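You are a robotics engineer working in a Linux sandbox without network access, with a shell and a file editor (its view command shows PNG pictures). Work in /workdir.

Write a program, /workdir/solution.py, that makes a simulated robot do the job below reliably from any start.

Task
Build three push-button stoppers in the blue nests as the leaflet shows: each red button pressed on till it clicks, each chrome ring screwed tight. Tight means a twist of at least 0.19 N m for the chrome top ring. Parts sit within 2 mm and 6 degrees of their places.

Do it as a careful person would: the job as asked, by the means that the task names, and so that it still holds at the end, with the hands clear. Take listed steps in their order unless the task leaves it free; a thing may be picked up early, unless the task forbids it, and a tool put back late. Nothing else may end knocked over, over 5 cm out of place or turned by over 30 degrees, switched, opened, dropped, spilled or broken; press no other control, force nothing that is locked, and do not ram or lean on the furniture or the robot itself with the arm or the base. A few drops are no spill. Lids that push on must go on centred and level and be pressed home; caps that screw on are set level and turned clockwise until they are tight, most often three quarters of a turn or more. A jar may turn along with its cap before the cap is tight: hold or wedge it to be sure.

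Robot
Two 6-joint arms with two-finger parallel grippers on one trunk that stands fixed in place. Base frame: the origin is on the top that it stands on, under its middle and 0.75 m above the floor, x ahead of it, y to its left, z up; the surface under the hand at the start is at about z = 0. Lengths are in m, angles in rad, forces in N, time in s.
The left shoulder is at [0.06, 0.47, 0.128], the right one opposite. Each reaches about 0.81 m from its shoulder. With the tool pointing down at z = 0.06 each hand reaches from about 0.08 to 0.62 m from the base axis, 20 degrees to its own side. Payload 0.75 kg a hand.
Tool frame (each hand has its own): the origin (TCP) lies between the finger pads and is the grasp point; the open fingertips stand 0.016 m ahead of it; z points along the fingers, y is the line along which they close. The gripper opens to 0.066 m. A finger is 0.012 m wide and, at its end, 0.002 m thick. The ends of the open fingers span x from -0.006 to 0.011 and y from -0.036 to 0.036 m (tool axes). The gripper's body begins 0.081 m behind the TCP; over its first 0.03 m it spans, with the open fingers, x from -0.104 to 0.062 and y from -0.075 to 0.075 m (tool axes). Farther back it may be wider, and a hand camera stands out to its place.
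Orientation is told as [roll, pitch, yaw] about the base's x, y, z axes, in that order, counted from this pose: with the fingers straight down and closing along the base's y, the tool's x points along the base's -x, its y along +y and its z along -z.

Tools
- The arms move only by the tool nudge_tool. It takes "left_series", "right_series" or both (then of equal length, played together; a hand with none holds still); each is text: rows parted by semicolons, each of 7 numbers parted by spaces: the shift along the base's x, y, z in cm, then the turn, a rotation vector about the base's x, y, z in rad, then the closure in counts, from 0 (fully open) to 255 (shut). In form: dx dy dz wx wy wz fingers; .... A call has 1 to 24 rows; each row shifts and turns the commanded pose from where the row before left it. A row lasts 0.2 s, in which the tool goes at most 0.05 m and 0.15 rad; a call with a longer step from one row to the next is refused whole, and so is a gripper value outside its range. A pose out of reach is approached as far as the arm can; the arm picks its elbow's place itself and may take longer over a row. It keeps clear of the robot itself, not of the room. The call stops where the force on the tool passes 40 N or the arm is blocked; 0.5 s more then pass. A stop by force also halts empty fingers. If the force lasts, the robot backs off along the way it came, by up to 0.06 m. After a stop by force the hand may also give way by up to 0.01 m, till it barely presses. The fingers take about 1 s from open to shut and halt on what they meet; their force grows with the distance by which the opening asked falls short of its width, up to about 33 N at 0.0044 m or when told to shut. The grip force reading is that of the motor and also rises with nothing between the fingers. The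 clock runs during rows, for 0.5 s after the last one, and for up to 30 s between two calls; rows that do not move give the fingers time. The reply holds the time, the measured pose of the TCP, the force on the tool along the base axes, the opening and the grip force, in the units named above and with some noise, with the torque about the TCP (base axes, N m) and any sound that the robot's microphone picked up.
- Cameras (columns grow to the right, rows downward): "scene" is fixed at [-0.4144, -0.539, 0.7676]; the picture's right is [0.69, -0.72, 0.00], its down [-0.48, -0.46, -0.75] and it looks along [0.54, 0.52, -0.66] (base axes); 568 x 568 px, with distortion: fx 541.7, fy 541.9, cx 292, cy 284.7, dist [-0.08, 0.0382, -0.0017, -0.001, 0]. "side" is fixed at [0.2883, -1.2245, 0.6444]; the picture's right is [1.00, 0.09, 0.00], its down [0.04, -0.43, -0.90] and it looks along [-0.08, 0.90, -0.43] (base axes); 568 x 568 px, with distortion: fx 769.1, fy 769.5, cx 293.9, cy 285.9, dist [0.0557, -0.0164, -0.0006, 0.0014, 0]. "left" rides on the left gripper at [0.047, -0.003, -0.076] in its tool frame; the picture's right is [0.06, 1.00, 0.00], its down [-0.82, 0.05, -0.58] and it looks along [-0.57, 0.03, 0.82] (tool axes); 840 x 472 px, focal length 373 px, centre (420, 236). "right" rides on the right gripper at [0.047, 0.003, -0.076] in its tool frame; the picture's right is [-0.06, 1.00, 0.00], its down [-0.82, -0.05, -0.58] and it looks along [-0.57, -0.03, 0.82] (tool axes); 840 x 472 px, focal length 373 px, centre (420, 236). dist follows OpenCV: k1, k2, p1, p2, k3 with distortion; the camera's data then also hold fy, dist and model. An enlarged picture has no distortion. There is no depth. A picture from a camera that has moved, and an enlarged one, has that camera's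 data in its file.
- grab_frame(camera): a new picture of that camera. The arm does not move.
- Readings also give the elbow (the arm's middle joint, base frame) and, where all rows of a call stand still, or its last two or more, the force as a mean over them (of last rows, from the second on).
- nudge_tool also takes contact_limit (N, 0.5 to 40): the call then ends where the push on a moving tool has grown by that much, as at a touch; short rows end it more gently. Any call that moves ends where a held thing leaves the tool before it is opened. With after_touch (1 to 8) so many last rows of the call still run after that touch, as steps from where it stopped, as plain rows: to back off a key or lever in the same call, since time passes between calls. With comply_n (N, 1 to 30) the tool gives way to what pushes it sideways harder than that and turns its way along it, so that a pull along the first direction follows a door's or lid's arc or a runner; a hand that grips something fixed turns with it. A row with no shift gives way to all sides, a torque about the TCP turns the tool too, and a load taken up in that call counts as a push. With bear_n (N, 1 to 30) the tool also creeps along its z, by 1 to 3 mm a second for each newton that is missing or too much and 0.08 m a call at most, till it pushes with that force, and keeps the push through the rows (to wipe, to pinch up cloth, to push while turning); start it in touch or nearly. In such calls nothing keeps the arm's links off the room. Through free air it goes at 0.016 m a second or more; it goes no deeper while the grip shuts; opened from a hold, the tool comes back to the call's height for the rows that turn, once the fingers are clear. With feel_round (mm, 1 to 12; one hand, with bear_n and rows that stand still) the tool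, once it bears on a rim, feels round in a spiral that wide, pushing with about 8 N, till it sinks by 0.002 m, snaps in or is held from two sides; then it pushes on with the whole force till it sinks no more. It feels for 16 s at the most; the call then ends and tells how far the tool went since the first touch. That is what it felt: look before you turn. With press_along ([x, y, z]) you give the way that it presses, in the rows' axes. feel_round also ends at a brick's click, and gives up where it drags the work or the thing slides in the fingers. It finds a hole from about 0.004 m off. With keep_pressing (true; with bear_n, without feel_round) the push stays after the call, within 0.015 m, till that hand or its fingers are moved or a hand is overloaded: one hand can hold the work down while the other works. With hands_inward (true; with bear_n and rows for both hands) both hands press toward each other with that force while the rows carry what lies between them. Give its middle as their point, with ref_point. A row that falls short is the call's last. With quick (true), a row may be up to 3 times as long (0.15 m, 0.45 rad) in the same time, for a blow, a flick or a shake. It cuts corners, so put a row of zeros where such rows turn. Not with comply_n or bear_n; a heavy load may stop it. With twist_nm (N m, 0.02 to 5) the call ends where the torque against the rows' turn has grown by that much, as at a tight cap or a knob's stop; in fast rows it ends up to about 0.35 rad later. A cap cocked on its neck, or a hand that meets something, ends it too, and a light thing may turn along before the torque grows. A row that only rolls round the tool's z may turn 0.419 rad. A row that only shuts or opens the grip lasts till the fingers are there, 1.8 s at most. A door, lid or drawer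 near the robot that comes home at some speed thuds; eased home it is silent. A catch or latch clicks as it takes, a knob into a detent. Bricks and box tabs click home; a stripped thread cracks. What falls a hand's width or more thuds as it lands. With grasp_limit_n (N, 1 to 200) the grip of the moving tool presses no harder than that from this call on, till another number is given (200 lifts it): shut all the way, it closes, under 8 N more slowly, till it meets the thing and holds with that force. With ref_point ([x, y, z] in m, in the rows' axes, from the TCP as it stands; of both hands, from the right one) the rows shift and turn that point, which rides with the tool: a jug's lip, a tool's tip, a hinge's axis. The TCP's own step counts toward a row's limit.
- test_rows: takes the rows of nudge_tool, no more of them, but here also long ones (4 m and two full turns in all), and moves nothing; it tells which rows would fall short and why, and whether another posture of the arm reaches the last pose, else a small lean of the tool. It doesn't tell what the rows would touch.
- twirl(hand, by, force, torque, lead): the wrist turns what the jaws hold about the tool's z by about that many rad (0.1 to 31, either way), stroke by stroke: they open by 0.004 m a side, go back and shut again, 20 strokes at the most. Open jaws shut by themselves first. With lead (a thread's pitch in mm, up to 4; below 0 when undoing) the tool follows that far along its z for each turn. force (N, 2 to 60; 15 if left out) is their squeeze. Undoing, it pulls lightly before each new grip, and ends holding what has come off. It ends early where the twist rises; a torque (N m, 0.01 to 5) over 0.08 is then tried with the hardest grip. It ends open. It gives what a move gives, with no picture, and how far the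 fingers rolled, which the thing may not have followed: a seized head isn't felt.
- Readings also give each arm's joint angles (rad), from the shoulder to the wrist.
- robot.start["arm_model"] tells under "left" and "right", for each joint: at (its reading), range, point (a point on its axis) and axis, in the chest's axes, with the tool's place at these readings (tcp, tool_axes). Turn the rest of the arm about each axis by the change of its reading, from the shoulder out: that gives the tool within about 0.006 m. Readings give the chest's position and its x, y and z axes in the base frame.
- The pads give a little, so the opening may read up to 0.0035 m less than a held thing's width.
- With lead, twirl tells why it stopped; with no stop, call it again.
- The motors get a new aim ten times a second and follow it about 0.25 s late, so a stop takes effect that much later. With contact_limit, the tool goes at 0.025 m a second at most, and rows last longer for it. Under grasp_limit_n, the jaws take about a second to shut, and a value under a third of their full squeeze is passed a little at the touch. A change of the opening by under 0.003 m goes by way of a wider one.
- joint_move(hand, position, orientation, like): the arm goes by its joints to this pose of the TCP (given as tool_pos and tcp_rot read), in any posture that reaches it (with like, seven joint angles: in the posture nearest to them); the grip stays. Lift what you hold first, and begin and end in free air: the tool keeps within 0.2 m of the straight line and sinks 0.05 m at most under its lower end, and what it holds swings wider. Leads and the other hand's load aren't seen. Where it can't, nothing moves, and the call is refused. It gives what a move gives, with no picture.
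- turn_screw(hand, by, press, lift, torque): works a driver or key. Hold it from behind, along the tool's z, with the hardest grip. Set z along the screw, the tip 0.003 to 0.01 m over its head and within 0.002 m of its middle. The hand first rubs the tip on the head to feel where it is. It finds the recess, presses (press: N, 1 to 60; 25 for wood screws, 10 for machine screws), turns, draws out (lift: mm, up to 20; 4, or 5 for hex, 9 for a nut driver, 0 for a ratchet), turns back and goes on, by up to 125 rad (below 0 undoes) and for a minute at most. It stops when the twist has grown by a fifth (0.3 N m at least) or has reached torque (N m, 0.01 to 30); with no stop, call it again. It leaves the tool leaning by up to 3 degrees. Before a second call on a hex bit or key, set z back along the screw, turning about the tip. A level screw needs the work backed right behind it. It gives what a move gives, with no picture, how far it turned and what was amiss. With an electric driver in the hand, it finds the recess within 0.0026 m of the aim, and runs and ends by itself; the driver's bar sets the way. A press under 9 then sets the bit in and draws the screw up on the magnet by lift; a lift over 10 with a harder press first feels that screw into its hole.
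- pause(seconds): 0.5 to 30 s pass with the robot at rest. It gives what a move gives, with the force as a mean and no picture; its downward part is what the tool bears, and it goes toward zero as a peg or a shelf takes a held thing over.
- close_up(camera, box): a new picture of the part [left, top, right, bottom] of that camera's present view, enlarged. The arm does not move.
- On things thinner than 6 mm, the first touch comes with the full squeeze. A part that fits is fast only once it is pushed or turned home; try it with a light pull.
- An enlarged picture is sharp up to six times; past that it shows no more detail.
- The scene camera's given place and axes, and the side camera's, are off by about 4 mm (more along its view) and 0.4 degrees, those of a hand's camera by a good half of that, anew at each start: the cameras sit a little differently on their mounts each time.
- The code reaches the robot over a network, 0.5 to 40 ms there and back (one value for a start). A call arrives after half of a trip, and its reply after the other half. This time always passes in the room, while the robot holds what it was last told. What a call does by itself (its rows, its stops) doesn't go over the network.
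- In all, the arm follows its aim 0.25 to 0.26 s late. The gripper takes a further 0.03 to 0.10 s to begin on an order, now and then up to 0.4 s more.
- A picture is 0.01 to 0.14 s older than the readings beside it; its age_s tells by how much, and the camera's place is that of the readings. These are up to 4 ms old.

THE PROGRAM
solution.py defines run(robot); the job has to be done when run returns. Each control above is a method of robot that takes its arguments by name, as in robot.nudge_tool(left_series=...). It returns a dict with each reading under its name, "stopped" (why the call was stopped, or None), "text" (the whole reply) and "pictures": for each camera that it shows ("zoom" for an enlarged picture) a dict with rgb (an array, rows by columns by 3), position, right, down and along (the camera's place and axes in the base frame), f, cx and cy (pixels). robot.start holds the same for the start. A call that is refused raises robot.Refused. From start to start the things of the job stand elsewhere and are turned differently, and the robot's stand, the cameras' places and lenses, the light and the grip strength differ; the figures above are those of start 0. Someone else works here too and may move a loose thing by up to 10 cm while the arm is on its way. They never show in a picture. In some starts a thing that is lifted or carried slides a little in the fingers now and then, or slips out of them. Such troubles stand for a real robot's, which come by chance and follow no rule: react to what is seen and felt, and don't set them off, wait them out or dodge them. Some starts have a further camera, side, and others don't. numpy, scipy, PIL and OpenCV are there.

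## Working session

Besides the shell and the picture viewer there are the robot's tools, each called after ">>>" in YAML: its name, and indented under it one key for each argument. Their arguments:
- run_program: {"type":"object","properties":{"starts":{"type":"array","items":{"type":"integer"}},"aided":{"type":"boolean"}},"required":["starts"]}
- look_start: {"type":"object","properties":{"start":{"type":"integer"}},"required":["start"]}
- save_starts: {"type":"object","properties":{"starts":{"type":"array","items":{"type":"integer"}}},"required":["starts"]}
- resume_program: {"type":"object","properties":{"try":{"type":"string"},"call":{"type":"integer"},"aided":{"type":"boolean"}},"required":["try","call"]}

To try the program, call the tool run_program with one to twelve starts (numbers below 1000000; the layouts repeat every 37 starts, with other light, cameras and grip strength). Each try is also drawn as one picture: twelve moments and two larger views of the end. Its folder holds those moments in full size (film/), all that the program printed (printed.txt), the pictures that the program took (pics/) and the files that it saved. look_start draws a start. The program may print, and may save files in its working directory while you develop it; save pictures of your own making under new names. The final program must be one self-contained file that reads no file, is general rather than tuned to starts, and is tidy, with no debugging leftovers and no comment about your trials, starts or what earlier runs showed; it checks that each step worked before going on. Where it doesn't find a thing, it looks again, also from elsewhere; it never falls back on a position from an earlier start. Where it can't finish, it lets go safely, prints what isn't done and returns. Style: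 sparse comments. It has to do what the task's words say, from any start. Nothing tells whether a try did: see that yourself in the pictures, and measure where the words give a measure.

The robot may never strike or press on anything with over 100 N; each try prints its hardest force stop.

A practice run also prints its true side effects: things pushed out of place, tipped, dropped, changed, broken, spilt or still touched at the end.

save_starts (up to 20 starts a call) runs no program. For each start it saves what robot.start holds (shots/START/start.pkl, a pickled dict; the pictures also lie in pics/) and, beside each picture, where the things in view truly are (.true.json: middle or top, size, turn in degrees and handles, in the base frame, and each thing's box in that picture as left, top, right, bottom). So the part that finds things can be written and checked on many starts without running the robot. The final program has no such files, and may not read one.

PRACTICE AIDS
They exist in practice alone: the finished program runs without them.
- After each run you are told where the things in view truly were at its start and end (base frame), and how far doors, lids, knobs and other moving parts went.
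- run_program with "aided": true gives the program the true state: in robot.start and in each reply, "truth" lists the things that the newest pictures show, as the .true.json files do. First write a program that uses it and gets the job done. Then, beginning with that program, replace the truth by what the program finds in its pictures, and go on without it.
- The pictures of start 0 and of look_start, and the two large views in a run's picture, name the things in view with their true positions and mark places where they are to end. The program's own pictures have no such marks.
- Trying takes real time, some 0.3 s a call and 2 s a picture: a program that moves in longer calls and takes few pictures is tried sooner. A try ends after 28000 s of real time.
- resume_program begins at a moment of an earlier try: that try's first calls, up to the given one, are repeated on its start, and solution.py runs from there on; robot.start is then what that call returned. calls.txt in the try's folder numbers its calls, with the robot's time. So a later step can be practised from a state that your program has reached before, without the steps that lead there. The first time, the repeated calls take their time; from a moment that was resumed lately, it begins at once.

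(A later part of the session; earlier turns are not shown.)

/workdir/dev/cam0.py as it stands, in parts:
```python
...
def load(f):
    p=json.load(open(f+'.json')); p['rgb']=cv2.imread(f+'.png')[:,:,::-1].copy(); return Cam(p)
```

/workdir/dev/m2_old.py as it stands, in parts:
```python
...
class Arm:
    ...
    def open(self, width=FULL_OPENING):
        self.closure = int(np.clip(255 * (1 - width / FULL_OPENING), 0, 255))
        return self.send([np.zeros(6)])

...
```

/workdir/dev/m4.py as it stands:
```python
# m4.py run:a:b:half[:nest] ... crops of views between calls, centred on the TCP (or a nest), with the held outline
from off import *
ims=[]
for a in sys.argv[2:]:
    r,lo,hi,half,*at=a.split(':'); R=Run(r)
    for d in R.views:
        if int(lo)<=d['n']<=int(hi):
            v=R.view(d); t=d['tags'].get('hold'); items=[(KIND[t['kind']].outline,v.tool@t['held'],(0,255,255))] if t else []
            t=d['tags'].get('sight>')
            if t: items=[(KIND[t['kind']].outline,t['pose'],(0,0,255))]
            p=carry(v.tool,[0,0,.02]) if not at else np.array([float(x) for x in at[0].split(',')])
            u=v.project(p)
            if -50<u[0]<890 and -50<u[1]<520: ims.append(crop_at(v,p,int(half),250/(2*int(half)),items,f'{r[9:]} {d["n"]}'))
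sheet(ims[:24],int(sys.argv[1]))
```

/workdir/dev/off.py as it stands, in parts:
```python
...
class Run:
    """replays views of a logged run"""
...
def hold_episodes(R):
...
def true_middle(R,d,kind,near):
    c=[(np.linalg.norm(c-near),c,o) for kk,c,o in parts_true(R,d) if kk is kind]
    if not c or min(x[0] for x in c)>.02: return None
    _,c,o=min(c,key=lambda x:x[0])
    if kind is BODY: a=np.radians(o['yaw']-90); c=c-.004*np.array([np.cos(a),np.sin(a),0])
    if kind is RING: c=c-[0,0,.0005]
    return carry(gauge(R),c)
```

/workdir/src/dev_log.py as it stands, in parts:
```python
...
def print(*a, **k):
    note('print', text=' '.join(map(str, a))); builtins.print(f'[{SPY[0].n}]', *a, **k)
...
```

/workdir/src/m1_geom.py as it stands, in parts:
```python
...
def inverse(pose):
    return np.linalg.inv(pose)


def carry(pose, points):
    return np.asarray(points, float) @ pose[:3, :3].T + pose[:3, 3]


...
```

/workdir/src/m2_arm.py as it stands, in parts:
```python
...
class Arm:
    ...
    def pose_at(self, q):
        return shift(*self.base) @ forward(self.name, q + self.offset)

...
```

>>> run_program:
  starts: [8,9,10,11,12,13,14,15,16,17,18,19]
  aided: true

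```text
start 8: the program ran to its end; ended at 1079 s after 839 calls; force stops 0; side effects: none; picture: runs/018_start8/film.png
truly, at the start (base frame, m): white stopper valve middle [0.031, 0.261, 0.031], turned 147.0 degrees; orange valve gasket middle [0.265, 0.42, 0.036], turned -90.0 degrees; black stopper body middle [0.364, 0.517, 0.021], turned -55.0 degrees; small steel spring middle [0.302, 0.037, 0.011], turned 114.0 degrees; white stopper valve middle [0.17, 0.387, 0.031], turned -76.0 degrees; orange valve gasket middle [0.265, 0.35, 0.036], turned -90.0 degrees; black stopper body middle [0.127, 0.246, 0.021], turned -135.0 degrees; small steel spring middle [0.248, -0.175, 0.017], turned 33.0 degrees; white stopper valve middle [0.386, 0.38, 0.031], turned -177.0 degrees; orange valve gasket middle [0.265, 0.28, 0.036], turned -90.0 degrees; black stopper body middle [0.222, 0.539, 0.021], turned 38.0 degrees; small steel spring middle [0.015, -0.118, 0.011], turned -24.0 degrees; red push button middle [0.102, -0.081, 0.008], turned -154.0 degrees; chrome top ring middle [0.158, -0.276, 0.01], turned 129.0 degrees; red push button middle [0.186, -0.123, 0.008], turned 29.0 degrees; chrome top ring middle [0.335, 0.102, 0.01], turned 106.0 degrees
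truly, at the end (base frame, m): white stopper valve middle [0.225, -0.016, 0.041], turned 84.0 degrees; black stopper body middle [0.221, 0.069, 0.039], turned -93.0 degrees; small steel spring middle [0.225, 0.154, 0.051], turned 170.0 degrees; white stopper valve middle [0.225, 0.154, 0.041], turned -32.0 degrees; orange valve gasket middle [0.226, 0.069, 0.016], turned -16.0 degrees; black stopper body middle [0.221, -0.016, 0.039], turned -93.0 degrees; small steel spring middle [0.225, -0.015, 0.051], turned -25.0 degrees; white stopper valve middle [0.225, 0.069, 0.041], turned 2.0 degrees; orange valve gasket middle [0.225, -0.016, 0.016], turned 164.0 degrees; black stopper body middle [0.221, 0.154, 0.039], turned -93.0 degrees; small steel spring middle [0.225, 0.069, 0.051], turned -24.0 degrees; red push button middle [0.225, 0.154, 0.07], turned -81.0 degrees; chrome top ring middle [0.225, 0.154, 0.061], turned -129.0 degrees; red push button middle [0.225, 0.069, 0.07], turned 27.0 degrees; chrome top ring middle [0.225, 0.069, 0.061], turned -76.0 degrees; red push button middle [0.225, -0.016, 0.07], turned 105.0 degrees
[436] a spring is not where it was
end 839 1079.1

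start 9: the program ran to its end; ended at 1184 s after 905 calls; force stops 0; side effects: none; picture: runs/018_start9/film.png
truly, at the start (base frame, m): white stopper valve middle [0.361, 0.479, 0.031], turned 8.0 degrees; orange valve gasket middle [0.365, 0.37, 0.036], turned -90.0 degrees; black stopper body middle [0.269, 0.34, 0.021], turned 95.0 degrees; small steel spring middle [0.48, -0.364, 0.011], turned -37.0 degrees; white stopper valve middle [0.251, 0.192, 0.031], turned 146.0 degrees; orange valve gasket middle [0.365, 0.3, 0.036], turned -90.0 degrees; black stopper body middle [0.258, 0.258, 0.021], turned 86.0 degrees; small steel spring middle [0.457, -0.237, 0.011], turned 38.0 degrees; white stopper valve middle [0.445, 0.528, 0.031], turned -101.0 degrees; orange valve gasket middle [0.365, 0.23, 0.036], turned -90.0 degrees; black stopper body middle [0.434, 0.124, 0.021], turned 164.0 degrees; small steel spring middle [0.197, -0.048, 0.011], turned 90.0 degrees; red push button middle [0.179, -0.134, 0.008], turned 138.0 degrees; chrome top ring middle [0.414, -0.118, 0.01], turned 78.0 degrees; red push button middle [0.27, -0.24, 0.008], turned -23.0 degrees; chrome top ring middle [0.58, -0.245, 0.01], turned -156.0 degrees
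truly, at the end (base frame, m): white stopper valve middle [0.325, 0.02, 0.041], turned -174.0 degrees; orange valve gasket middle [0.324, 0.104, 0.016], turned -119.0 degrees; black stopper body middle [0.321, 0.019, 0.039], turned -92.0 degrees; small steel spring middle [0.325, -0.066, 0.051], turned -55.0 degrees; white stopper valve middle [0.325, -0.066, 0.041], turned 23.0 degrees; orange valve gasket middle [0.325, -0.066, 0.016], turned 125.0 degrees; black stopper body middle [0.321, -0.066, 0.039], turned -93.0 degrees; small steel spring middle [0.325, 0.02, 0.051], turned 76.0 degrees; white stopper valve middle [0.325, 0.104, 0.041], turned -57.0 degrees; orange valve gasket middle [0.325, 0.019, 0.016], turned -41.0 degrees; black stopper body middle [0.321, 0.104, 0.039], turned -93.0 degrees; small steel spring middle [0.325, 0.104, 0.051], turned 163.0 degrees; red push button middle [0.325, 0.104, 0.07], turned -146.0 degrees; chrome top ring middle [0.325, 0.104, 0.061], turned -130.0 degrees; red push button middle [0.325, 0.02, 0.07], turned -10.0 degrees; chrome top ring middle [0.325, 0.019, 0.061], turned 56.0 degrees
[168] a gasket is not where it was
[272] a body is not where it was
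[282] a body is not where it was
[287] a body is not where it was
end 905 1183.6

start 10: the program ran to its end; ended at 1126 s after 880 calls; force stops 0; side effects: none; picture: runs/018_start10/film.png
truly, at the start (base frame, m): white stopper valve middle [0.276, 0.338, 0.031], turned 65.0 degrees; orange valve gasket middle [0.365, 0.37, 0.036], turned -90.0 degrees; black stopper body middle [0.506, 0.341, 0.021], turned -24.0 degrees; small steel spring middle [0.571, -0.375, 0.011], turned 115.0 degrees; white stopper valve middle [0.238, 0.431, 0.031], turned 41.0 degrees; orange valve gasket middle [0.365, 0.3, 0.036], turned -90.0 degrees; black stopper body middle [0.205, 0.266, 0.021], turned 111.0 degrees; small steel spring middle [0.297, -0.31, 0.011], turned 93.0 degrees; white stopper valve middle [0.462, 0.261, 0.031], turned 127.0 degrees; orange valve gasket middle [0.365, 0.23, 0.036], turned -90.0 degrees; black stopper body middle [0.439, 0.161, 0.021], turned -31.0 degrees; small steel spring middle [0.385, -0.27, 0.017], turned -175.0 degrees; red push button middle [0.44, -0.357, 0.008], turned 118.0 degrees; chrome top ring middle [0.151, -0.224, 0.01], turned 111.0 degrees; red push button middle [0.234, -0.14, 0.008], turned -81.0 degrees; chrome top ring middle [0.542, -0.26, 0.01], turned 160.0 degrees
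truly, at the end (base frame, m): white stopper valve middle [0.325, 0.02, 0.041], turned -88.0 degrees; orange valve gasket middle [0.325, 0.104, 0.016], turned -40.0 degrees; black stopper body middle [0.321, 0.104, 0.039], turned -93.0 degrees; small steel spring middle [0.325, -0.066, 0.051], turned 139.0 degrees; white stopper valve middle [0.325, 0.105, 0.041], turned 25.0 degrees; orange valve gasket middle [0.325, 0.02, 0.016], turned -44.0 degrees; black stopper body middle [0.321, 0.019, 0.039], turned -93.0 degrees; small steel spring middle [0.325, 0.019, 0.051], turned 121.0 degrees; white stopper valve middle [0.325, -0.065, 0.041], turned 72.0 degrees; orange valve gasket middle [0.325, -0.066, 0.016], turned -132.0 degrees; black stopper body middle [0.321, -0.066, 0.039], turned -93.0 degrees; small steel spring middle [0.325, 0.104, 0.051], turned 175.0 degrees; red push button middle [0.325, -0.065, 0.07], turned 101.0 degrees; chrome top ring middle [0.325, 0.104, 0.061], turned -5.0 degrees; red push button middle [0.325, 0.105, 0.07], turned -127.0 degrees; chrome top ring middle [0.325, 0.019, 0.061], turned -48.0 degrees
end 880 1126.4

start 11: the program ran to its end; ended at 1218 s after 918 calls; force stops 0; side effects: none; picture: runs/018_start11/film.png
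truly, at the start (base frame, m): white stopper valve middle [0.137, 0.111, 0.031], turned 28.0 degrees; orange valve gasket middle [0.315, 0.32, 0.036], turned -90.0 degrees; black stopper body middle [0.487, 0.265, 0.021], turned 83.0 degrees; small steel spring middle [0.398, -0.314, 0.011], turned 65.0 degrees; white stopper valve middle [0.364, -0.02, 0.031], turned -53.0 degrees; orange valve gasket middle [0.315, 0.25, 0.036], turned -90.0 degrees; black stopper body middle [0.171, 0.298, 0.021], turned -65.0 degrees; small steel spring middle [0.452, -0.474, 0.011], turned -104.0 degrees; white stopper valve middle [0.287, 0.397, 0.031], turned -81.0 degrees; orange valve gasket middle [0.315, 0.18, 0.036], turned -90.0 degrees; black stopper body middle [0.393, 0.151, 0.021], turned -122.0 degrees; small steel spring middle [0.348, -0.152, 0.011], turned 43.0 degrees; red push button middle [0.41, -0.268, 0.008], turned 114.0 degrees; chrome top ring middle [0.194, -0.4, 0.01], turned -16.0 degrees; red push button middle [0.119, 0.009, 0.008], turned 26.0 degrees; chrome top ring middle [0.137, -0.241, 0.01], turned 68.0 degrees
truly, at the end (base frame, m): white stopper valve middle [0.275, -0.031, 0.041], turned 27.0 degrees; orange valve gasket middle [0.275, 0.054, 0.016], turned -74.0 degrees; black stopper body middle [0.271, -0.031, 0.039], turned -93.0 degrees; small steel spring middle [0.275, -0.031, 0.051], turned -14.0 degrees; white stopper valve middle [0.275, -0.116, 0.041], turned 70.0 degrees; black stopper body middle [0.271, 0.054, 0.039], turned -91.0 degrees; small steel spring middle [0.275, -0.116, 0.051], turned -109.0 degrees; white stopper valve middle [0.275, 0.055, 0.041], turned -71.0 degrees; black stopper body middle [0.271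, -0.116, 0.039], turned -93.0 degrees; small steel spring middle [0.275, 0.054, 0.051], turned -7.0 degrees; red push button middle [0.275, -0.116, 0.07], turned 82.0 degrees; chrome top ring middle [0.275, -0.116, 0.061], turned -160.0 degrees; red push button middle [0.275, 0.055, 0.07], turned 144.0 degrees; chrome top ring middle [0.275, 0.054, 0.061], turned -53.0 degrees; red push button middle [0.275, -0.031, 0.07], turned -28.0 degrees; chrome top ring middle [0.275, -0.031, 0.061], turned 117.0 degrees
[409] a body is not where it was
end 918 1218.1

start 12: the program ran to its end; ended at 1159 s after 876 calls; force stops 0; side effects: none; picture: runs/018_start12/film.png
truly, at the start (base frame, m): white stopper valve middle [0.488, 0.42, 0.031], turned -15.0 degrees; orange valve gasket middle [0.365, 0.37, 0.036], turned -90.0 degrees; black stopper body middle [0.291, 0.488, 0.021], turned 28.0 degrees; small steel spring middle [0.138, -0.283, 0.011], turned 114.0 degrees; white stopper valve middle [0.137, 0.159, 0.031], turned -176.0 degrees; orange valve gasket middle [0.365, 0.3, 0.036], turned -90.0 degrees; black stopper body middle [0.466, 0.31, 0.021], turned 34.0 degrees; small steel spring middle [0.292, -0.172, 0.011], turned -80.0 degrees; white stopper valve middle [0.401, 0.126, 0.031], turned -3.0 degrees; orange valve gasket middle [0.365, 0.23, 0.036], turned -90.0 degrees; black stopper body middle [0.448, 0.024, 0.021], turned 155.0 degrees; small steel spring middle [0.223, -0.286, 0.011], turned -24.0 degrees; red push button middle [0.495, -0.334, 0.008], turned -121.0 degrees; chrome top ring middle [0.18, -0.01, 0.01], turned 30.0 degrees; red push button middle [0.304, -0.389, 0.008], turned -37.0 degrees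; chrome top ring middle [0.574, -0.161, 0.01], turned -58.0 degrees
truly, at the end (base frame, m): white stopper valve middle [0.325, 0.105, 0.041], turned -17.0 degrees; orange valve gasket middle [0.325, 0.104, 0.016], turned -67.0 degrees; black stopper body middle [0.321, 0.019, 0.039], turned -93.0 degrees; orange valve gasket middle [0.324, 0.019, 0.016], turned -45.0 degrees; black stopper body middle [0.321, 0.104, 0.039], turned -92.0 degrees; small steel spring middle [0.325, 0.104, 0.051], turned -108.0 degrees; white stopper valve middle [0.325, -0.066, 0.041], turned -49.0 degrees; orange valve gasket middle [0.325, -0.066, 0.016], turned 142.0 degrees; black stopper body middle [0.321, -0.066, 0.039], turned -92.0 degrees; small steel spring middle [0.326, -0.066, 0.051], turned -77.0 degrees; red push button middle [0.325, 0.019, 0.07], turned -109.0 degrees; chrome top ring middle [0.325, 0.104, 0.061], turned -105.0 degrees; red push button middle [0.325, -0.066, 0.07], turned -39.0 degrees; chrome top ring middle [0.325, 0.019, 0.061], turned 154.0 degrees; red push button middle [0.325, 0.105, 0.07], turned 55.0 degrees; chrome top ring middle [0.325, -0.066, 0.061], turned 43.0 degrees
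[331] a body is not where it was
[336] a body does not lie as expected
end 876 1158.9

start 13: the program ran to its end; ended at 1229 s after 935 calls; force stops 0; side effects: none; picture: runs/018_start13/film.png
truly, at the start (base frame, m): white stopper valve middle [0.419, 0.106, 0.031], turned -79.0 degrees; orange valve gasket middle [0.365, 0.37, 0.036], turned -90.0 degrees; black stopper body middle [0.283, 0.397, 0.021], turned 115.0 degrees; small steel spring middle [0.223, -0.004, 0.011], turned -176.0 degrees; white stopper valve middle [0.509, 0.344, 0.031], turned -115.0 degrees; orange valve gasket middle [0.365, 0.3, 0.036], turned -90.0 degrees; black stopper body middle [0.45, -0.035, 0.021], turned 104.0 degrees; small steel spring middle [0.455, -0.458, 0.011], turned 154.0 degrees; white stopper valve middle [0.184, 0.353, 0.031], turned -24.0 degrees; orange valve gasket middle [0.365, 0.23, 0.036], turned -90.0 degrees; black stopper body middle [0.196, 0.25, 0.021], turned -30.0 degrees; small steel spring middle [0.198, -0.436, 0.011], turned -58.0 degrees; red push button middle [0.432, -0.32, 0.008], turned -39.0 degrees; chrome top ring middle [0.393, -0.419, 0.01], turned 1.0 degrees; red push button middle [0.293, -0.254, 0.008], turned -175.0 degrees; chrome top ring middle [0.205, -0.342, 0.01], turned 99.0 degrees
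truly, at the end (base frame, m): white stopper valve middle [0.325, -0.065, 0.041], turned -95.0 degrees; orange valve gasket middle [0.325, 0.104, 0.016], turned -72.0 degrees; black stopper body middle [0.321, 0.019, 0.039], turned -93.0 degrees; small steel spring middle [0.325, 0.104, 0.051], turned -137.0 degrees; white stopper valve middle [0.325, 0.019, 0.041], turned 78.0 degrees; orange valve gasket middle [0.324, 0.02, 0.016], turned -40.0 degrees; black stopper body middle [0.321, -0.066, 0.039], turned -93.0 degrees; small steel spring middle [0.326, -0.066, 0.051], turned 165.0 degrees; white stopper valve middle [0.325, 0.104, 0.041], turned 18.0 degrees; orange valve gasket middle [0.326, -0.066, 0.016], turned -135.0 degrees; black stopper body middle [0.321, 0.104, 0.039], turned -93.0 degrees; small steel spring middle [0.325, 0.019, 0.051], turned 104.0 degrees; red push button middle [0.325, -0.065, 0.07], turned -56.0 degrees; chrome top ring middle [0.325, -0.066, 0.061], turned -161.0 degrees; red push button middle [0.325, 0.019, 0.07], turned -161.0 degrees; chrome top ring middle [0.325, 0.104, 0.061], turned 102.0 degrees
[166] a gasket is not where it was
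[171] a gasket is not where it was
[176] a gasket is not where it was
[284] a body is not where it was
[735] a ring is not where it was
[843] a ring is not where it was
end 935 1229.2

start 14: the program ran to its end; ended at 1259 s after 945 calls; force stops 0; side effects: none; picture: runs/018_start14/film.png
truly, at the start (base frame, m): white stopper valve middle [0.512, 0.371, 0.031], turned -47.0 degrees; orange valve gasket middle [0.315, 0.42, 0.036], turned -90.0 degrees; black stopper body middle [0.4, 0.24, 0.021], turned 151.0 degrees; small steel spring middle [0.31, -0.244, 0.017], turned 101.0 degrees; white stopper valve middle [0.152, 0.262, 0.031], turned 70.0 degrees; orange valve gasket middle [0.315, 0.35, 0.036], turned -90.0 degrees; black stopper body middle [0.425, 0.415, 0.021], turned -170.0 degrees; small steel spring middle [0.078, -0.352, 0.011], turned -51.0 degrees; white stopper valve middle [0.17, 0.206, 0.031], turned -84.0 degrees; orange valve gasket middle [0.315, 0.28, 0.036], turned -90.0 degrees; black stopper body middle [0.216, 0.41, 0.021], turned 114.0 degrees; small steel spring middle [0.232, -0.131, 0.011], turned -2.0 degrees; red push button middle [0.397, 0.061, 0.008], turned 20.0 degrees; chrome top ring middle [0.177, -0.278, 0.01], turned -69.0 degrees; red push button middle [0.524, -0.195, 0.008], turned -32.0 degrees; chrome top ring middle [0.404, -0.239, 0.01], turned -78.0 degrees
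truly, at the end (base frame, m): white stopper valve middle [0.275, 0.154, 0.041], turned -108.0 degrees; orange valve gasket middle [0.275, 0.154, 0.016], turned -62.0 degrees; black stopper body middle [0.271, 0.069, 0.039], turned -92.0 degrees; small steel spring middle [0.275, 0.07, 0.051], turned 122.0 degrees; white stopper valve middle [0.275, 0.069, 0.041], turned 142.0 degrees; orange valve gasket middle [0.275, 0.069, 0.016], turned -45.0 degrees; black stopper body middle [0.272, -0.016, 0.039], turned -92.0 degrees; small steel spring middle [0.276, -0.016, 0.051], turned 48.0 degrees; white stopper valve middle [0.275, -0.016, 0.041], turned 139.0 degrees; orange valve gasket middle [0.275, -0.016, 0.016], turned -27.0 degrees; black stopper body middle [0.271, 0.154, 0.039], turned -92.0 degrees; small steel spring middle [0.275, 0.154, 0.051], turned 72.0 degrees; red push button middle [0.275, 0.154, 0.07], turned 47.0 degrees; chrome top ring middle [0.276, -0.016, 0.061], turned 85.0 degrees; red push button middle [0.275, 0.069, 0.07], turned -65.0 degrees; chrome top ring middle [0.275, 0.154, 0.061], turned 174.0 degrees
[305] a body is not where it was
[396] a body cannot be taken that way
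[402] a body is not where it was
end 945 1258.8

start 15: the program ran to its end; ended at 1204 s after 912 calls; force stops 0; side effects: none; picture: runs/018_start15/film.png
truly, at the start (base frame, m): white stopper valve middle [0.337, 0.079, 0.031], turned -27.0 degrees; orange valve gasket middle [0.265, 0.32, 0.036], turned -90.0 degrees; black stopper body middle [0.374, 0.297, 0.021], turned 2.0 degrees; small steel spring middle [0.308, -0.002, 0.011], turned 75.0 degrees; white stopper valve middle [0.097, 0.223, 0.031], turned -10.0 degrees; orange valve gasket middle [0.265, 0.25, 0.036], turned -90.0 degrees; black stopper body middle [0.35, 0.408, 0.021], turned -178.0 degrees; small steel spring middle [0.137, -0.198, 0.011], turned -64.0 degrees; white stopper valve middle [0.355, -0.002, 0.031], turned -60.0 degrees; orange valve gasket middle [0.265, 0.18, 0.036], turned -90.0 degrees; black stopper body middle [0.147, 0.04, 0.021], turned 45.0 degrees; small steel spring middle [0.213, -0.42, 0.011], turned -38.0 degrees; red push button middle [0.144, -0.312, 0.008], turned 149.0 degrees; chrome top ring middle [0.335, -0.116, 0.01], turned 21.0 degrees; red push button middle [0.213, -0.49, 0.008], turned -121.0 degrees; chrome top ring middle [0.404, -0.295, 0.01], turned 159.0 degrees
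truly, at the end (base frame, m): white stopper valve middle [0.225, -0.031, 0.041], turned -166.0 degrees; orange valve gasket middle [0.225, 0.055, 0.016], turned -73.0 degrees; black stopper body middle [0.221, -0.115, 0.039], turned -92.0 degrees; small steel spring middle [0.225, 0.054, 0.051], turned 71.0 degrees; white stopper valve middle [0.225, 0.055, 0.041], turned 63.0 degrees; orange valve gasket middle [0.224, -0.03, 0.016], turned -44.0 degrees; black stopper body middle [0.221, -0.031, 0.039], turned -93.0 degrees; small steel spring middle [0.225, -0.031, 0.051], turned -134.0 degrees; white stopper valve middle [0.225, -0.115, 0.041], turned 56.0 degrees; orange valve gasket middle [0.225, -0.116, 0.016], turned 120.0 degrees; black stopper body middle [0.221, 0.054, 0.039], turned -93.0 degrees; small steel spring middle [0.225, -0.116, 0.051], turned -61.0 degrees; red push button middle [0.225, -0.031, 0.07], turned 73.0 degrees; chrome top ring middle [0.225, 0.054, 0.061], turned 154.0 degrees; red push button middle [0.225, -0.115, 0.07], turned -80.0 degrees; chrome top ring middle [0.225, -0.031, 0.061], turned -64.0 degrees
[447] a spring cannot be taken that way
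end 912 1203.8

start 16: the program ran to its end; ended at 1083 s after 846 calls; force stops 0; side effects: none; picture: runs/018_start16/film.png
truly, at the start (base frame, m): white stopper valve middle [0.56, 0.348, 0.031], turned 140.0 degrees; orange valve gasket middle [0.315, 0.42, 0.036], turned -90.0 degrees; black stopper body middle [0.404, 0.475, 0.021], turned 144.0 degrees; small steel spring middle [0.134, -0.033, 0.011], turned 173.0 degrees; white stopper valve middle [0.188, 0.011, 0.031], turned 122.0 degrees; orange valve gasket middle [0.315, 0.35, 0.036], turned -90.0 degrees; black stopper body middle [0.294, 0.54, 0.021], turned -28.0 degrees; small steel spring middle [0.236, -0.215, 0.011], turned 85.0 degrees; white stopper valve middle [0.417, 0.375, 0.031], turned -38.0 degrees; orange valve gasket middle [0.315, 0.28, 0.036], turned -90.0 degrees; black stopper body middle [0.39, 0.145, 0.021], turned 16.0 degrees; small steel spring middle [0.532, -0.178, 0.011], turned -142.0 degrees; red push button middle [0.079, -0.274, 0.008], turned -171.0 degrees; chrome top ring middle [0.414, 0.018, 0.01], turned -144.0 degrees; red push button middle [0.05, -0.108, 0.008], turned -1.0 degrees; chrome top ring middle [0.305, -0.422, 0.01], turned 61.0 degrees
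truly, at the end (base frame, m): orange valve gasket middle [0.275, 0.154, 0.016], turned -63.0 degrees; black stopper body middle [0.271, 0.069, 0.039], turned -92.0 degrees; small steel spring middle [0.274, 0.154, 0.051], turned -128.0 degrees; white stopper valve middle [0.275, -0.016, 0.041], turned -138.0 degrees; orange valve gasket middle [0.275, 0.069, 0.016], turned -176.0 degrees; black stopper body middle [0.271, 0.154, 0.039], turned -93.0 degrees; white stopper valve middle [0.275, 0.154, 0.041], turned -23.0 degrees; orange valve gasket middle [0.275, -0.016, 0.016], turned -33.0 degrees; black stopper body middle [0.271, -0.016, 0.039], turned -93.0 degrees; small steel spring middle [0.275, 0.069, 0.051], turned -173.0 degrees; red push button middle [0.275, -0.016, 0.07], turned 97.0 degrees; chrome top ring middle [0.275, 0.154, 0.061], turned 33.0 degrees; red push button middle [0.275, 0.154, 0.07], turned 89.0 degrees; chrome top ring middle [0.275, -0.016, 0.061], turned 15.0 degrees; red push button middle [0.275, 0.069, 0.07], turned 175.0 degrees; chrome top ring middle [0.275, 0.069, 0.061], turned 33.0 degrees
[156] a gasket is not where it was
[381] a spring is not where it was
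end 846 1082.6

start 17: the program ran to its end; ended at 1140 s after 893 calls; force stops 0; side effects: none; picture: runs/018_start17/film.png
truly, at the start (base frame, m): white stopper valve middle [0.15, 0.27, 0.031], turned -132.0 degrees; orange valve gasket middle [0.315, 0.32, 0.036], turned -90.0 degrees; black stopper body middle [0.059, 0.305, 0.021], turned 176.0 degrees; small steel spring middle [0.443, -0.323, 0.011], turned 167.0 degrees; white stopper valve middle [0.418, 0.298, 0.031], turned -52.0 degrees; orange valve gasket middle [0.315, 0.25, 0.036], turned -90.0 degrees; black stopper body middle [0.368, 0.445, 0.021], turned -63.0 degrees; small steel spring middle [0.359, -0.203, 0.011], turned 12.0 degrees; white stopper valve middle [0.222, -0.211, 0.031], turned 140.0 degrees; orange valve gasket middle [0.315, 0.18, 0.036], turned -90.0 degrees; black stopper body middle [0.377, 0.061, 0.021], turned -172.0 degrees; small steel spring middle [0.246, -0.313, 0.011], turned -57.0 degrees; red push button middle [0.183, 0.05, 0.008], turned -5.0 degrees; chrome top ring middle [0.375, -0.073, 0.01], turned -11.0 degrees; red push button middle [0.115, -0.19, 0.008], turned -27.0 degrees; chrome top ring middle [0.084, -0.09, 0.01], turned -83.0 degrees
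truly, at the end (base frame, m): white stopper valve middle [0.275, -0.031, 0.041], turned 75.0 degrees; orange valve gasket middle [0.275, 0.054, 0.016], turned -68.0 degrees; black stopper body middle [0.271, -0.031, 0.039], turned -93.0 degrees; small steel spring middle [0.275, -0.115, 0.051], turned 103.0 degrees; white stopper valve middle [0.275, 0.054, 0.041], turned -19.0 degrees; orange valve gasket middle [0.275, -0.031, 0.016], turned 126.0 degrees; black stopper body middle [0.271, 0.054, 0.039], turned -93.0 degrees; small steel spring middle [0.275, 0.054, 0.051], turned 39.0 degrees; white stopper valve middle [0.275, -0.116, 0.041], turned 78.0 degrees; orange valve gasket middle [0.275, -0.116, 0.016], turned 144.0 degrees; black stopper body middle [0.271, -0.116, 0.039], turned -93.0 degrees; small steel spring middle [0.275, -0.03, 0.051], turned -106.0 degrees; red push button middle [0.275, 0.054, 0.07], turned 8.0 degrees; chrome top ring middle [0.275, 0.054, 0.061], turned 113.0 degrees; red push button middle [0.275, -0.031, 0.07], turned -104.0 degrees; chrome top ring middle [0.275, -0.031, 0.061], turned 40.0 degrees
[189] a gasket does not lie as expected
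[229] a gasket is not where it was
end 893 1139.7

start 18: the program ran to its end; ended at 2259 s after 1318 calls; force stops 0; side effects: none; picture: runs/018_start18/film.png
truly, at the start (base frame, m): white stopper valve middle [0.218, 0.474, 0.031], turned -128.0 degrees; orange valve gasket middle [0.365, 0.37, 0.036], turned -90.0 degrees; black stopper body middle [0.437, 0.212, 0.021], turned -123.0 degrees; small steel spring middle [0.164, -0.237, 0.011], turned 46.0 degrees; white stopper valve middle [0.435, 0.384, 0.031], turned 160.0 degrees; orange valve gasket middle [0.365, 0.3, 0.036], turned -90.0 degrees; black stopper body middle [0.408, 0.052, 0.021], turned -102.0 degrees; small steel spring middle [0.364, -0.139, 0.008], turned -1.0 degrees; white stopper valve middle [0.5, 0.469, 0.031], turned 56.0 degrees; orange valve gasket middle [0.365, 0.23, 0.036], turned -90.0 degrees; black stopper body middle [0.19, 0.1, 0.021], turned -124.0 degrees; small steel spring middle [0.28, -0.297, 0.011], turned -176.0 degrees; red push button middle [0.304, -0.421, 0.008], turned 10.0 degrees; chrome top ring middle [0.436, -0.129, 0.01], turned 135.0 degrees; red push button middle [0.432, -0.217, 0.008], turned 168.0 degrees; chrome top ring middle [0.507, -0.371, 0.01], turned -74.0 degrees
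truly, at the end (base frame, m): white stopper valve middle [0.326, 0.105, 0.041], turned -129.0 degrees; orange valve gasket middle [0.325, 0.105, 0.016], turned -63.0 degrees; black stopper body middle [0.322, 0.105, 0.039], turned -89.0 degrees; small steel spring middle [0.325, 0.019, 0.051], turned 118.0 degrees; white stopper valve middle [0.325, -0.065, 0.041], turned 82.0 degrees; orange valve gasket middle [0.325, 0.019, 0.016], turned -39.0 degrees; black stopper body middle [0.321, -0.066, 0.039], turned -93.0 degrees; small steel spring middle [0.364, -0.139, 0.008], turned -1.0 degrees; white stopper valve middle [0.325, 0.02, 0.041], turned -127.0 degrees; orange valve gasket middle [0.325, -0.065, 0.016], turned -133.0 degrees; black stopper body middle [0.322, 0.019, 0.039], turned -93.0 degrees; small steel spring middle [0.325, -0.066, 0.051], turned 151.0 degrees; red push button middle [0.325, -0.065, 0.07], turned 53.0 degrees; chrome top ring middle [0.326, 0.019, 0.061], turned 16.0 degrees; red push button middle [0.432, -0.217, 0.008], turned 168.0 degrees; chrome top ring middle [0.507, -0.371, 0.01], turned -74.0 degrees
[529] a spring is not where it was
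[533] a spring is out of reach
[548] a spring is not where it was
[632] a spring is not where it was
[640] a spring is not where it was
[649] a spring is not where it was
[655] a spring is not where it was
[681] a spring is not where it was
[695] a spring is not where it was
[777] a spring is out of reach
[789] a spring is not where it was
[795] a spring is not where it was
[806] a spring is not where it was
[826] a spring is not where it was
[906] a spring is not where it was
[912] a spring is not where it was
[987] a spring is not where it was
[1067] a spring is not where it was
[1134] a ring is not where it was
[1318] Not done: stopper 3 lacks its spring, button, ring
end 1318 2258.9

start 19: the program ran to its end; ended at 1208 s after 920 calls; force stops 0; side effects: none; picture: runs/018_start19/film.png
truly, at the start (base frame, m): white stopper valve middle [0.222, -0.032, 0.031], turned 80.0 degrees; orange valve gasket middle [0.365, 0.37, 0.036], turned -90.0 degrees; black stopper body middle [0.21, 0.408, 0.021], turned 0.0 degrees; small steel spring middle [0.442, -0.444, 0.011], turned -119.0 degrees; white stopper valve middle [0.448, 0.39, 0.031], turned -11.0 degrees; orange valve gasket middle [0.365, 0.3, 0.036], turned -90.0 degrees; black stopper body middle [0.231, 0.229, 0.021], turned 25.0 degrees; small steel spring middle [0.231, -0.356, 0.011], turned 32.0 degrees; white stopper valve middle [0.447, 0.212, 0.031], turned -179.0 degrees; orange valve gasket middle [0.365, 0.23, 0.036], turned -90.0 degrees; black stopper body middle [0.453, 0.088, 0.021], turned 119.0 degrees; small steel spring middle [0.331, -0.413, 0.011], turned -127.0 degrees; red push button middle [0.415, -0.004, 0.008], turned -113.0 degrees; chrome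 top ring middle [0.462, -0.105, 0.01], turned -5.0 degrees; red push button middle [0.206, 0.085, 0.008], turned 77.0 degrees; chrome top ring middle [0.529, -0.287, 0.01], turned -24.0 degrees
truly, at the end (base frame, m): black stopper body middle [0.321, 0.104, 0.039], turned -93.0 degrees; small steel spring middle [0.325, -0.066, 0.051], turned -108.0 degrees; white stopper valve middle [0.325, 0.105, 0.041], turned 0.0 degrees; black stopper body middle [0.321, 0.019, 0.039], turned -93.0 degrees; small steel spring middle [0.325, 0.104, 0.051], turned 150.0 degrees; white stopper valve middle [0.325, 0.02, 0.041], turned 29.0 degrees; orange valve gasket middle [0.325, 0.019, 0.016], turned -60.0 degrees; black stopper body middle [0.321, -0.065, 0.039], turned -92.0 degrees; small steel spring middle [0.325, 0.019, 0.051], turned -92.0 degrees; red push button middle [0.325, 0.02, 0.07], turned 169.0 degrees; chrome top ring middle [0.325, 0.104, 0.061], turned -155.0 degrees; red push button middle [0.325, 0.105, 0.07], turned 121.0 degrees; chrome top ring middle [0.325, 0.019, 0.061], turned -162.0 degrees; red push button middle [0.325, -0.065, 0.07], turned 114.0 degrees; chrome top ring middle [0.325, -0.066, 0.061], turned -151.0 degrees; box of buttons middle [0.645, 0.47, 0.035], turned -96.0 degrees
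[181] a gasket is not where it was
[402] a body does not lie as expected
end 920 1208.1
```

```bash
cd /workdir; mkdir -p keep; cat src/m[0-9]*.py > keep/v018.py
cd dev; cat > n9.py <<'E'
import sys,pickle,glob,collections,numpy as np
np.set_printoptions(precision=2,suppress=True,linewidth=200)
D=collections.defaultdict(list)
for r in sorted(glob.glob('/workdir/runs/'+sys.argv[1]+'*')):
    log=pickle.load(open(r+'/log.pkl','rb')); n=-1; kind=None; phase=None; out=[]; ang=[]
    for l in log:
        if l[0]!='note':
            n+=1
            if l[2].get('stopped'): out.append(f'{n} STOP {l[2]["stopped"][:50]}')
            h=l[2].get('heard')
            if h and 'snap' not in str(h): out.append(f'{n} heard {h}')
            continue
        t,x=l[1],l[2]
        if t=='pick': kind=x['kind']; phase='pick'; stop=x['target'][2]<.005; D['stopover'].append(stop); nh=0
        elif t=='hold':
            nh+=1
            if x['slid'] and nh>1 and abs(x['d'][:3]).max()>.002 or abs(x['d'][3:]).max()>.07: out.append(f'{n} {kind} h{nh} slid {(x["d"]*[1e3,1e3,1e3,57,57,57]).round(1).tolist()}')
        elif t=='line_up>' and phase!='screw': phase='put'
        elif t=='tighten': phase='screw'; ang=[]
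        elif t=='descend>':
            D[kind,phase].append(x['short']*1e3)
            if x['short']>(.005 if phase=='put' and not stop else .003): out.append(f'{n} {kind} {phase} short {x["short"]*1e3:.1f}')
        elif t=='inspect>' and not x['ok']: out.append(f'{n} {kind} inspect fails')
        elif t=='screw>': ang.append(x['angle']); tw=x['twists']
        elif t=='tighten>': D['angle'].append(sum(ang)); D['twist'].append(abs(tw[-1])*1e3); D['strokes'].append(len(ang))
        elif t=='press>' and not x['ok']: out.append(f'{n} no snap')
    print(r[-7:],' | '.join(out))
for k,v in D.items(): print(k,len(v),np.percentile(np.array(v,float),[0,10,50,90,100]), np.mean(v).round(2))
E
python3 n9.py 018
```

```text
start10 88 valve put short 8.6 | 97 valve h7 slid [-1.5, -0.0, 3.3, -0.2, 3.5, 0.1] | 498 spring h2 slid [0.2, 0.0, -2.1, 0.0, 0.3, -0.0] | 500 spring h3 slid [5.4, -0.4, -7.9, 0.0, 2.7, -0.0]
start11 270 gasket h2 slid [-4.1, -0.0, 0.9, 0.1, 3.8, -0.0] | 305 body h3 slid [-0.1, 0.1, 0.1, 0.0, -0.1, 5.2] | 452 body inspect fails | 469 spring h2 slid [-1.2, -0.3, 2.7, 0.1, -1.8, 0.0]
start12 84 valve h2 slid [1.7, -0.1, -2.7, 0.0, -0.9, -0.0] | 318 body inspect fails
start13 258 gasket h2 slid [-2.4, 0.2, 1.5, -0.0, 2.0, -0.0] | 329 body h2 slid [-0.9, -0.1, 5.8, 0.1, -2.7, -3.5] | 499 spring h3 slid [-1.7, -0.1, 2.3, -0.0, 0.1, -0.0] | 768 ring inspect fails
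start14 608 button h2 slid [2.2, 0.1, -2.2, 0.0, 1.4, -0.0] | 612 button h3 slid [-2.1, -0.1, 2.5, -0.0, -0.1, -0.0]
start15 323 body h3 slid [0.5, 0.1, 3.7, 0.1, 0.8, -1.0] | 407 body h3 slid [-0.4, -0.0, 0.3, -0.1, -0.3, 13.3] | 411 body h4 slid [0.1, -0.0, 0.1, 0.1, 0.2, -13.1] | 419 body h5 slid [-0.2, 0.0, -0.0, -0.1, -0.3, 14.0] | 423 body h6 slid [0.1, -0.0, -0.1, 0.2, 0.0, -13.9] | 830 ring h2 slid [-0.3, 0.1, 4.6, -0.0, -1.8, 0.0]
start16 271 body h2 slid [-0.7, -0.2, 9.0, 0.4, -0.6, 0.6]
start17 244 gasket h2 slid [-2.7, 0.1, -0.5, -0.0, -1.6, 0.0] | 442 spring h3 slid [1.6, 0.6, -2.5, -0.1, 0.6, 0.0]
start18 339 body put short 3.1
start19 501 spring inspect fails | 521 spring h3 slid [1.5, -0.4, -3.3, 0.0, 2.2, -0.0] | 582 button h2 slid [-1.6, 0.1, 4.7, 0.0, -0.1, -0.0] | 586 button h3 slid [1.4, 0.0, -4.6, -0.0, 0.1, 0.0]
_start8 360 body inspect fails
_start9 605 button h3 slid [2.4, -0.1, 2.9, 0.1, 2.4, -0.0]
stopover 261 [0. 0. 0. 0. 1.] 0.03
('valve', 'pick') 36 [-4.81 -0.77  0.07  0.74  2.01] -0.2
('valve', 'put') 37 [1.07 1.58 2.11 3.08 8.64] 2.36
('gasket', 'pick') 37 [-0.84 -0.44  0.02  0.72  1.24] 0.08
('gasket', 'put') 37 [-1.95 -1.28 -0.06  0.9   1.14] -0.15
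('body', 'pick') 42 [-5.67 -1.05 -0.    0.6   0.76] -0.36
('body', 'put') 42 [-0.31  1.11  1.78  2.18  3.13] 1.71
('spring', 'pick') 35 [-1.57 -1.03 -0.16  0.67  1.06] -0.21
('spring', 'put') 35 [-3.37 -1.04 -0.07  0.73  1.55] -0.13
('button', 'pick') 35 [-1.56 -1.21 -0.01  0.88  1.56] -0.07
('button', 'put') 35 [0.2  1.05 1.73 2.21 2.63] 1.66
('ring', 'pick') 35 [-2.84 -1.11 -0.13  0.61  1.02] -0.27
('ring', 'put') 35 [0.77 1.15 1.97 3.19 3.86] 2.13
('ring', 'screw') 70 [-1.99 -1.09 -0.13  0.82  1.78] -0.11
angle 35 [9.34 9.38 9.46 9.57 9.73] 9.48
twist 35 [0.37 0.39 0.42 0.6  0.71] 0.45
strokes 35 [2. 2. 2. 2. 2.] 2.0
```

```bash
cd /workdir/dev; cat > p4.py <<'E'
from off import *
import collections
D=collections.defaultdict(list)
for r in sorted(glob.glob('/workdir/runs/'+sys.argv[1]+'*')):
    R=Run(os.path.basename(r))
    for e in hold_episodes(R):
        k=e['kind']; mid=[0,0,k.height/2]; E=[]; TT=[]
        for d in e['holds']:
            tool=R.arms[d['h']].pose_at(d['q']); H=d['tags']['hold']['held']; m=true_middle(R,d,k,carry(tool@H,mid))
            if m is None: E.append(np.full(3,np.nan)); TT.append(np.full(3,np.nan)); continue
            E.append((carry(tool@H,mid)-m)*1e3); TT.append(carry(inverse(tool),m)*1e3)
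        err=np.hypot(*E[-1][:2]); D[k.name].append([err,E[-1][2]])
        TT=np.array(TT); moved=np.nanmax(abs(TT-TT[0])) if not np.isnan(TT[0,0]) else 0
        if err>1.7 or abs(E[-1][2])>2.5 or moved>3: print(R.name[4:],[d['n'] for d in e['holds']],k.name,e['lean'],'err',E[-1],'true xz',TT[:,[0,2]].round(0).tolist())
for k,v in D.items(): v=np.array(v); print(k,len(v),np.nanpercentile(v[:,0],[50,90,100]),np.nanpercentile(v[:,1],[0,50,100]))
E
python3 p4.py 018; python3 m4.py 6 018_start10:494:506:70 018_start15:400:424:150 018_start16:265:280:150 018_start19:578:590:80 018_start10:82:98:110
```

```text
start11 [125, 129, 131, 135] valve 0.25 err [ 0.1 -1.8 -1.2] true xz [[4.0, 22.0], [4.0, 22.0], [4.0, 22.0], [4.0, 21.0]]
start11 [266, 270, 272, 276] gasket 0 err [ 0.1 -0.4 -0.5] true xz [[1.0, 11.0], [-2.0, 11.0], [-2.0, 11.0], [-3.0, 11.0]]
start11 [465, 469, 471, 476] spring 0 err [ 2.  -0.2 -4.3] true xz [[3.0, 15.0], [3.0, 15.0], [3.0, 14.0], [3.0, 14.0]]
start12 [708, 712, 714, 721] ring 0.5 err [-1.  -1.6  1.4] true xz [[1.0, 12.0], [1.0, 12.0], [2.0, 12.0], [2.0, 12.0]]
start13 [69, 73, 75, 81] valve 0.5 err [ 1.7 -2.6 -1.9] true xz [[10.0, 21.0], [9.0, 20.0], [10.0, 20.0], [9.0, 20.0]]
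start13 [325, 329, 331, 339] body 0 err [-0.2  0.2  0.5] true xz [[2.0, 20.0], [2.0, 26.0], [1.0, 27.0], [1.0, 27.0]]
start13 [462, 466, 468, 472] spring 0 err [ 1.8  0.4 -2.1] true xz [[3.0, 15.0], [3.0, 15.0], [2.0, 13.0], [3.0, 14.0]]
start13 [492, 496, 499, 503] spring -0.5 err [ 0.4 -0.3 -8.5] true xz [[1.0, 15.0], [1.0, 15.0], [-0.0, 14.0], [0.0, 13.0]]
start14 [482, 486, 488, 493] spring -0.5 err [ 0.8  0.6 -5.7] true xz [[2.0, 16.0], [2.0, 15.0], [2.0, 14.0], [1.0, 14.0]]
start14 [604, 608, 612, 616] button -0.5 err [-0.3  0.4 -3.1] true xz [[0.0, 13.0], [1.0, 13.0], [1.0, 14.0], [1.0, 13.0]]
start14 [860, 864, 866, 871] ring 0.5 err [-0.8 -1.9  0.7] true xz [[2.0, 12.0], [2.0, 13.0], [1.0, 12.0], [2.0, 12.0]]
start15 [317, 321, 323, 327] body 0 err [-0.4 -0.1  0.7] true xz [[5.0, 19.0], [4.0, 19.0], [4.0, 24.0], [3.0, 24.0]]
start15 [458, 462, 464, 468] spring -0.25 err [ 0.6  0.7 -2.9] true xz [[3.0, 15.0], [3.0, 15.0], [2.0, 14.0], [2.0, 15.0]]
start15 [489, 493, 495, 499] spring 0 err [ 1.8 -0.3 -2.9] true xz [[2.0, 15.0], [3.0, 15.0], [2.0, 15.0], [2.0, 15.0]]
start15 [520, 524, 526, 530] spring 0 err [ 1.9  0.3 -1.7] true xz [[3.0, 15.0], [2.0, 15.0], [2.0, 14.0], [2.0, 15.0]]
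start15 [826, 830, 832, 836] ring 0.25 err [-0.2 -1.   1.1] true xz [[2.0, 9.0], [3.0, 14.0], [3.0, 12.0], [2.0, 13.0]]
start16 [267, 271, 273, 279] body 0 err [-0.8  0.3 -0.6] true xz [[2.0, 19.0], [3.0, 28.0], [2.0, 27.0], [2.0, 26.0]]
start18 [192, 196, 198, 202] valve -0.25 err [-1.  -0.4  0.6] true xz [[-5.0, 22.0], [-5.0, 23.0], [-2.0, 22.0], [-2.0, 22.0]]
start19 [451, 455, 457, 461] spring 0 err [ 2.4 -0.5 -2.8] true xz [[4.0, 15.0], [4.0, 15.0], [3.0, 13.0], [4.0, 13.0]]
start19 [481, 485, 487, 491] spring 0.25 err [ 1.3  1.4 -2.6] true xz [[5.0, 14.0], [5.0, 14.0], [4.0, 13.0], [4.0, 13.0]]
start19 [578, 582, 586, 592] button -0.5 err [-1.6 -0.  -3.3] true xz [[1.0, 13.0], [1.0, 13.0], [2.0, 12.0], [2.0, 13.0]]
start19 [831, 835, 837, 841] ring 0.5 err [-0.8 -1.6  1.4] true xz [[2.0, 13.0], [2.0, 14.0], [0.0, 13.0], [1.0, 13.0]]
start9 [599, 603, 605, 610] button 0.5 err [ 0.4  0.1 -0.4] true xz [[5.0, 13.0], [5.0, 13.0], [6.0, 17.0], [6.0, 17.0]]
start9 [719, 723, 725, 729] ring 0.25 err [-1.1 -0.8  1. ] true xz [[-2.0, 8.0], [-1.0, 9.0], [0.0, 12.0], [0.0, 12.0]]
start9 [819, 823, 825, 830] ring 0.5 err [-1.4 -1.8  1.6] true xz [[-1.0, 11.0], [-1.0, 11.0], [0.0, 12.0], [0.0, 13.0]]
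valve 36 [0.6 1.5 3.1] [-1.9  0.4  2.2]
gasket 36 [0.6 1.  1.4] [-1.6  0.5  1.2]
body 36 [0.4 1.  1.4] [-1.2  0.4  1.1]
spring 35 [0.9 1.9 2.4] [-8.5 -1.   2.3]
button 35 [0.6 0.9 1.6] [-3.3 -0.1  0.9]
ring 35 [1.  1.9 2.3] [-0.9  0.6  2.2]
```

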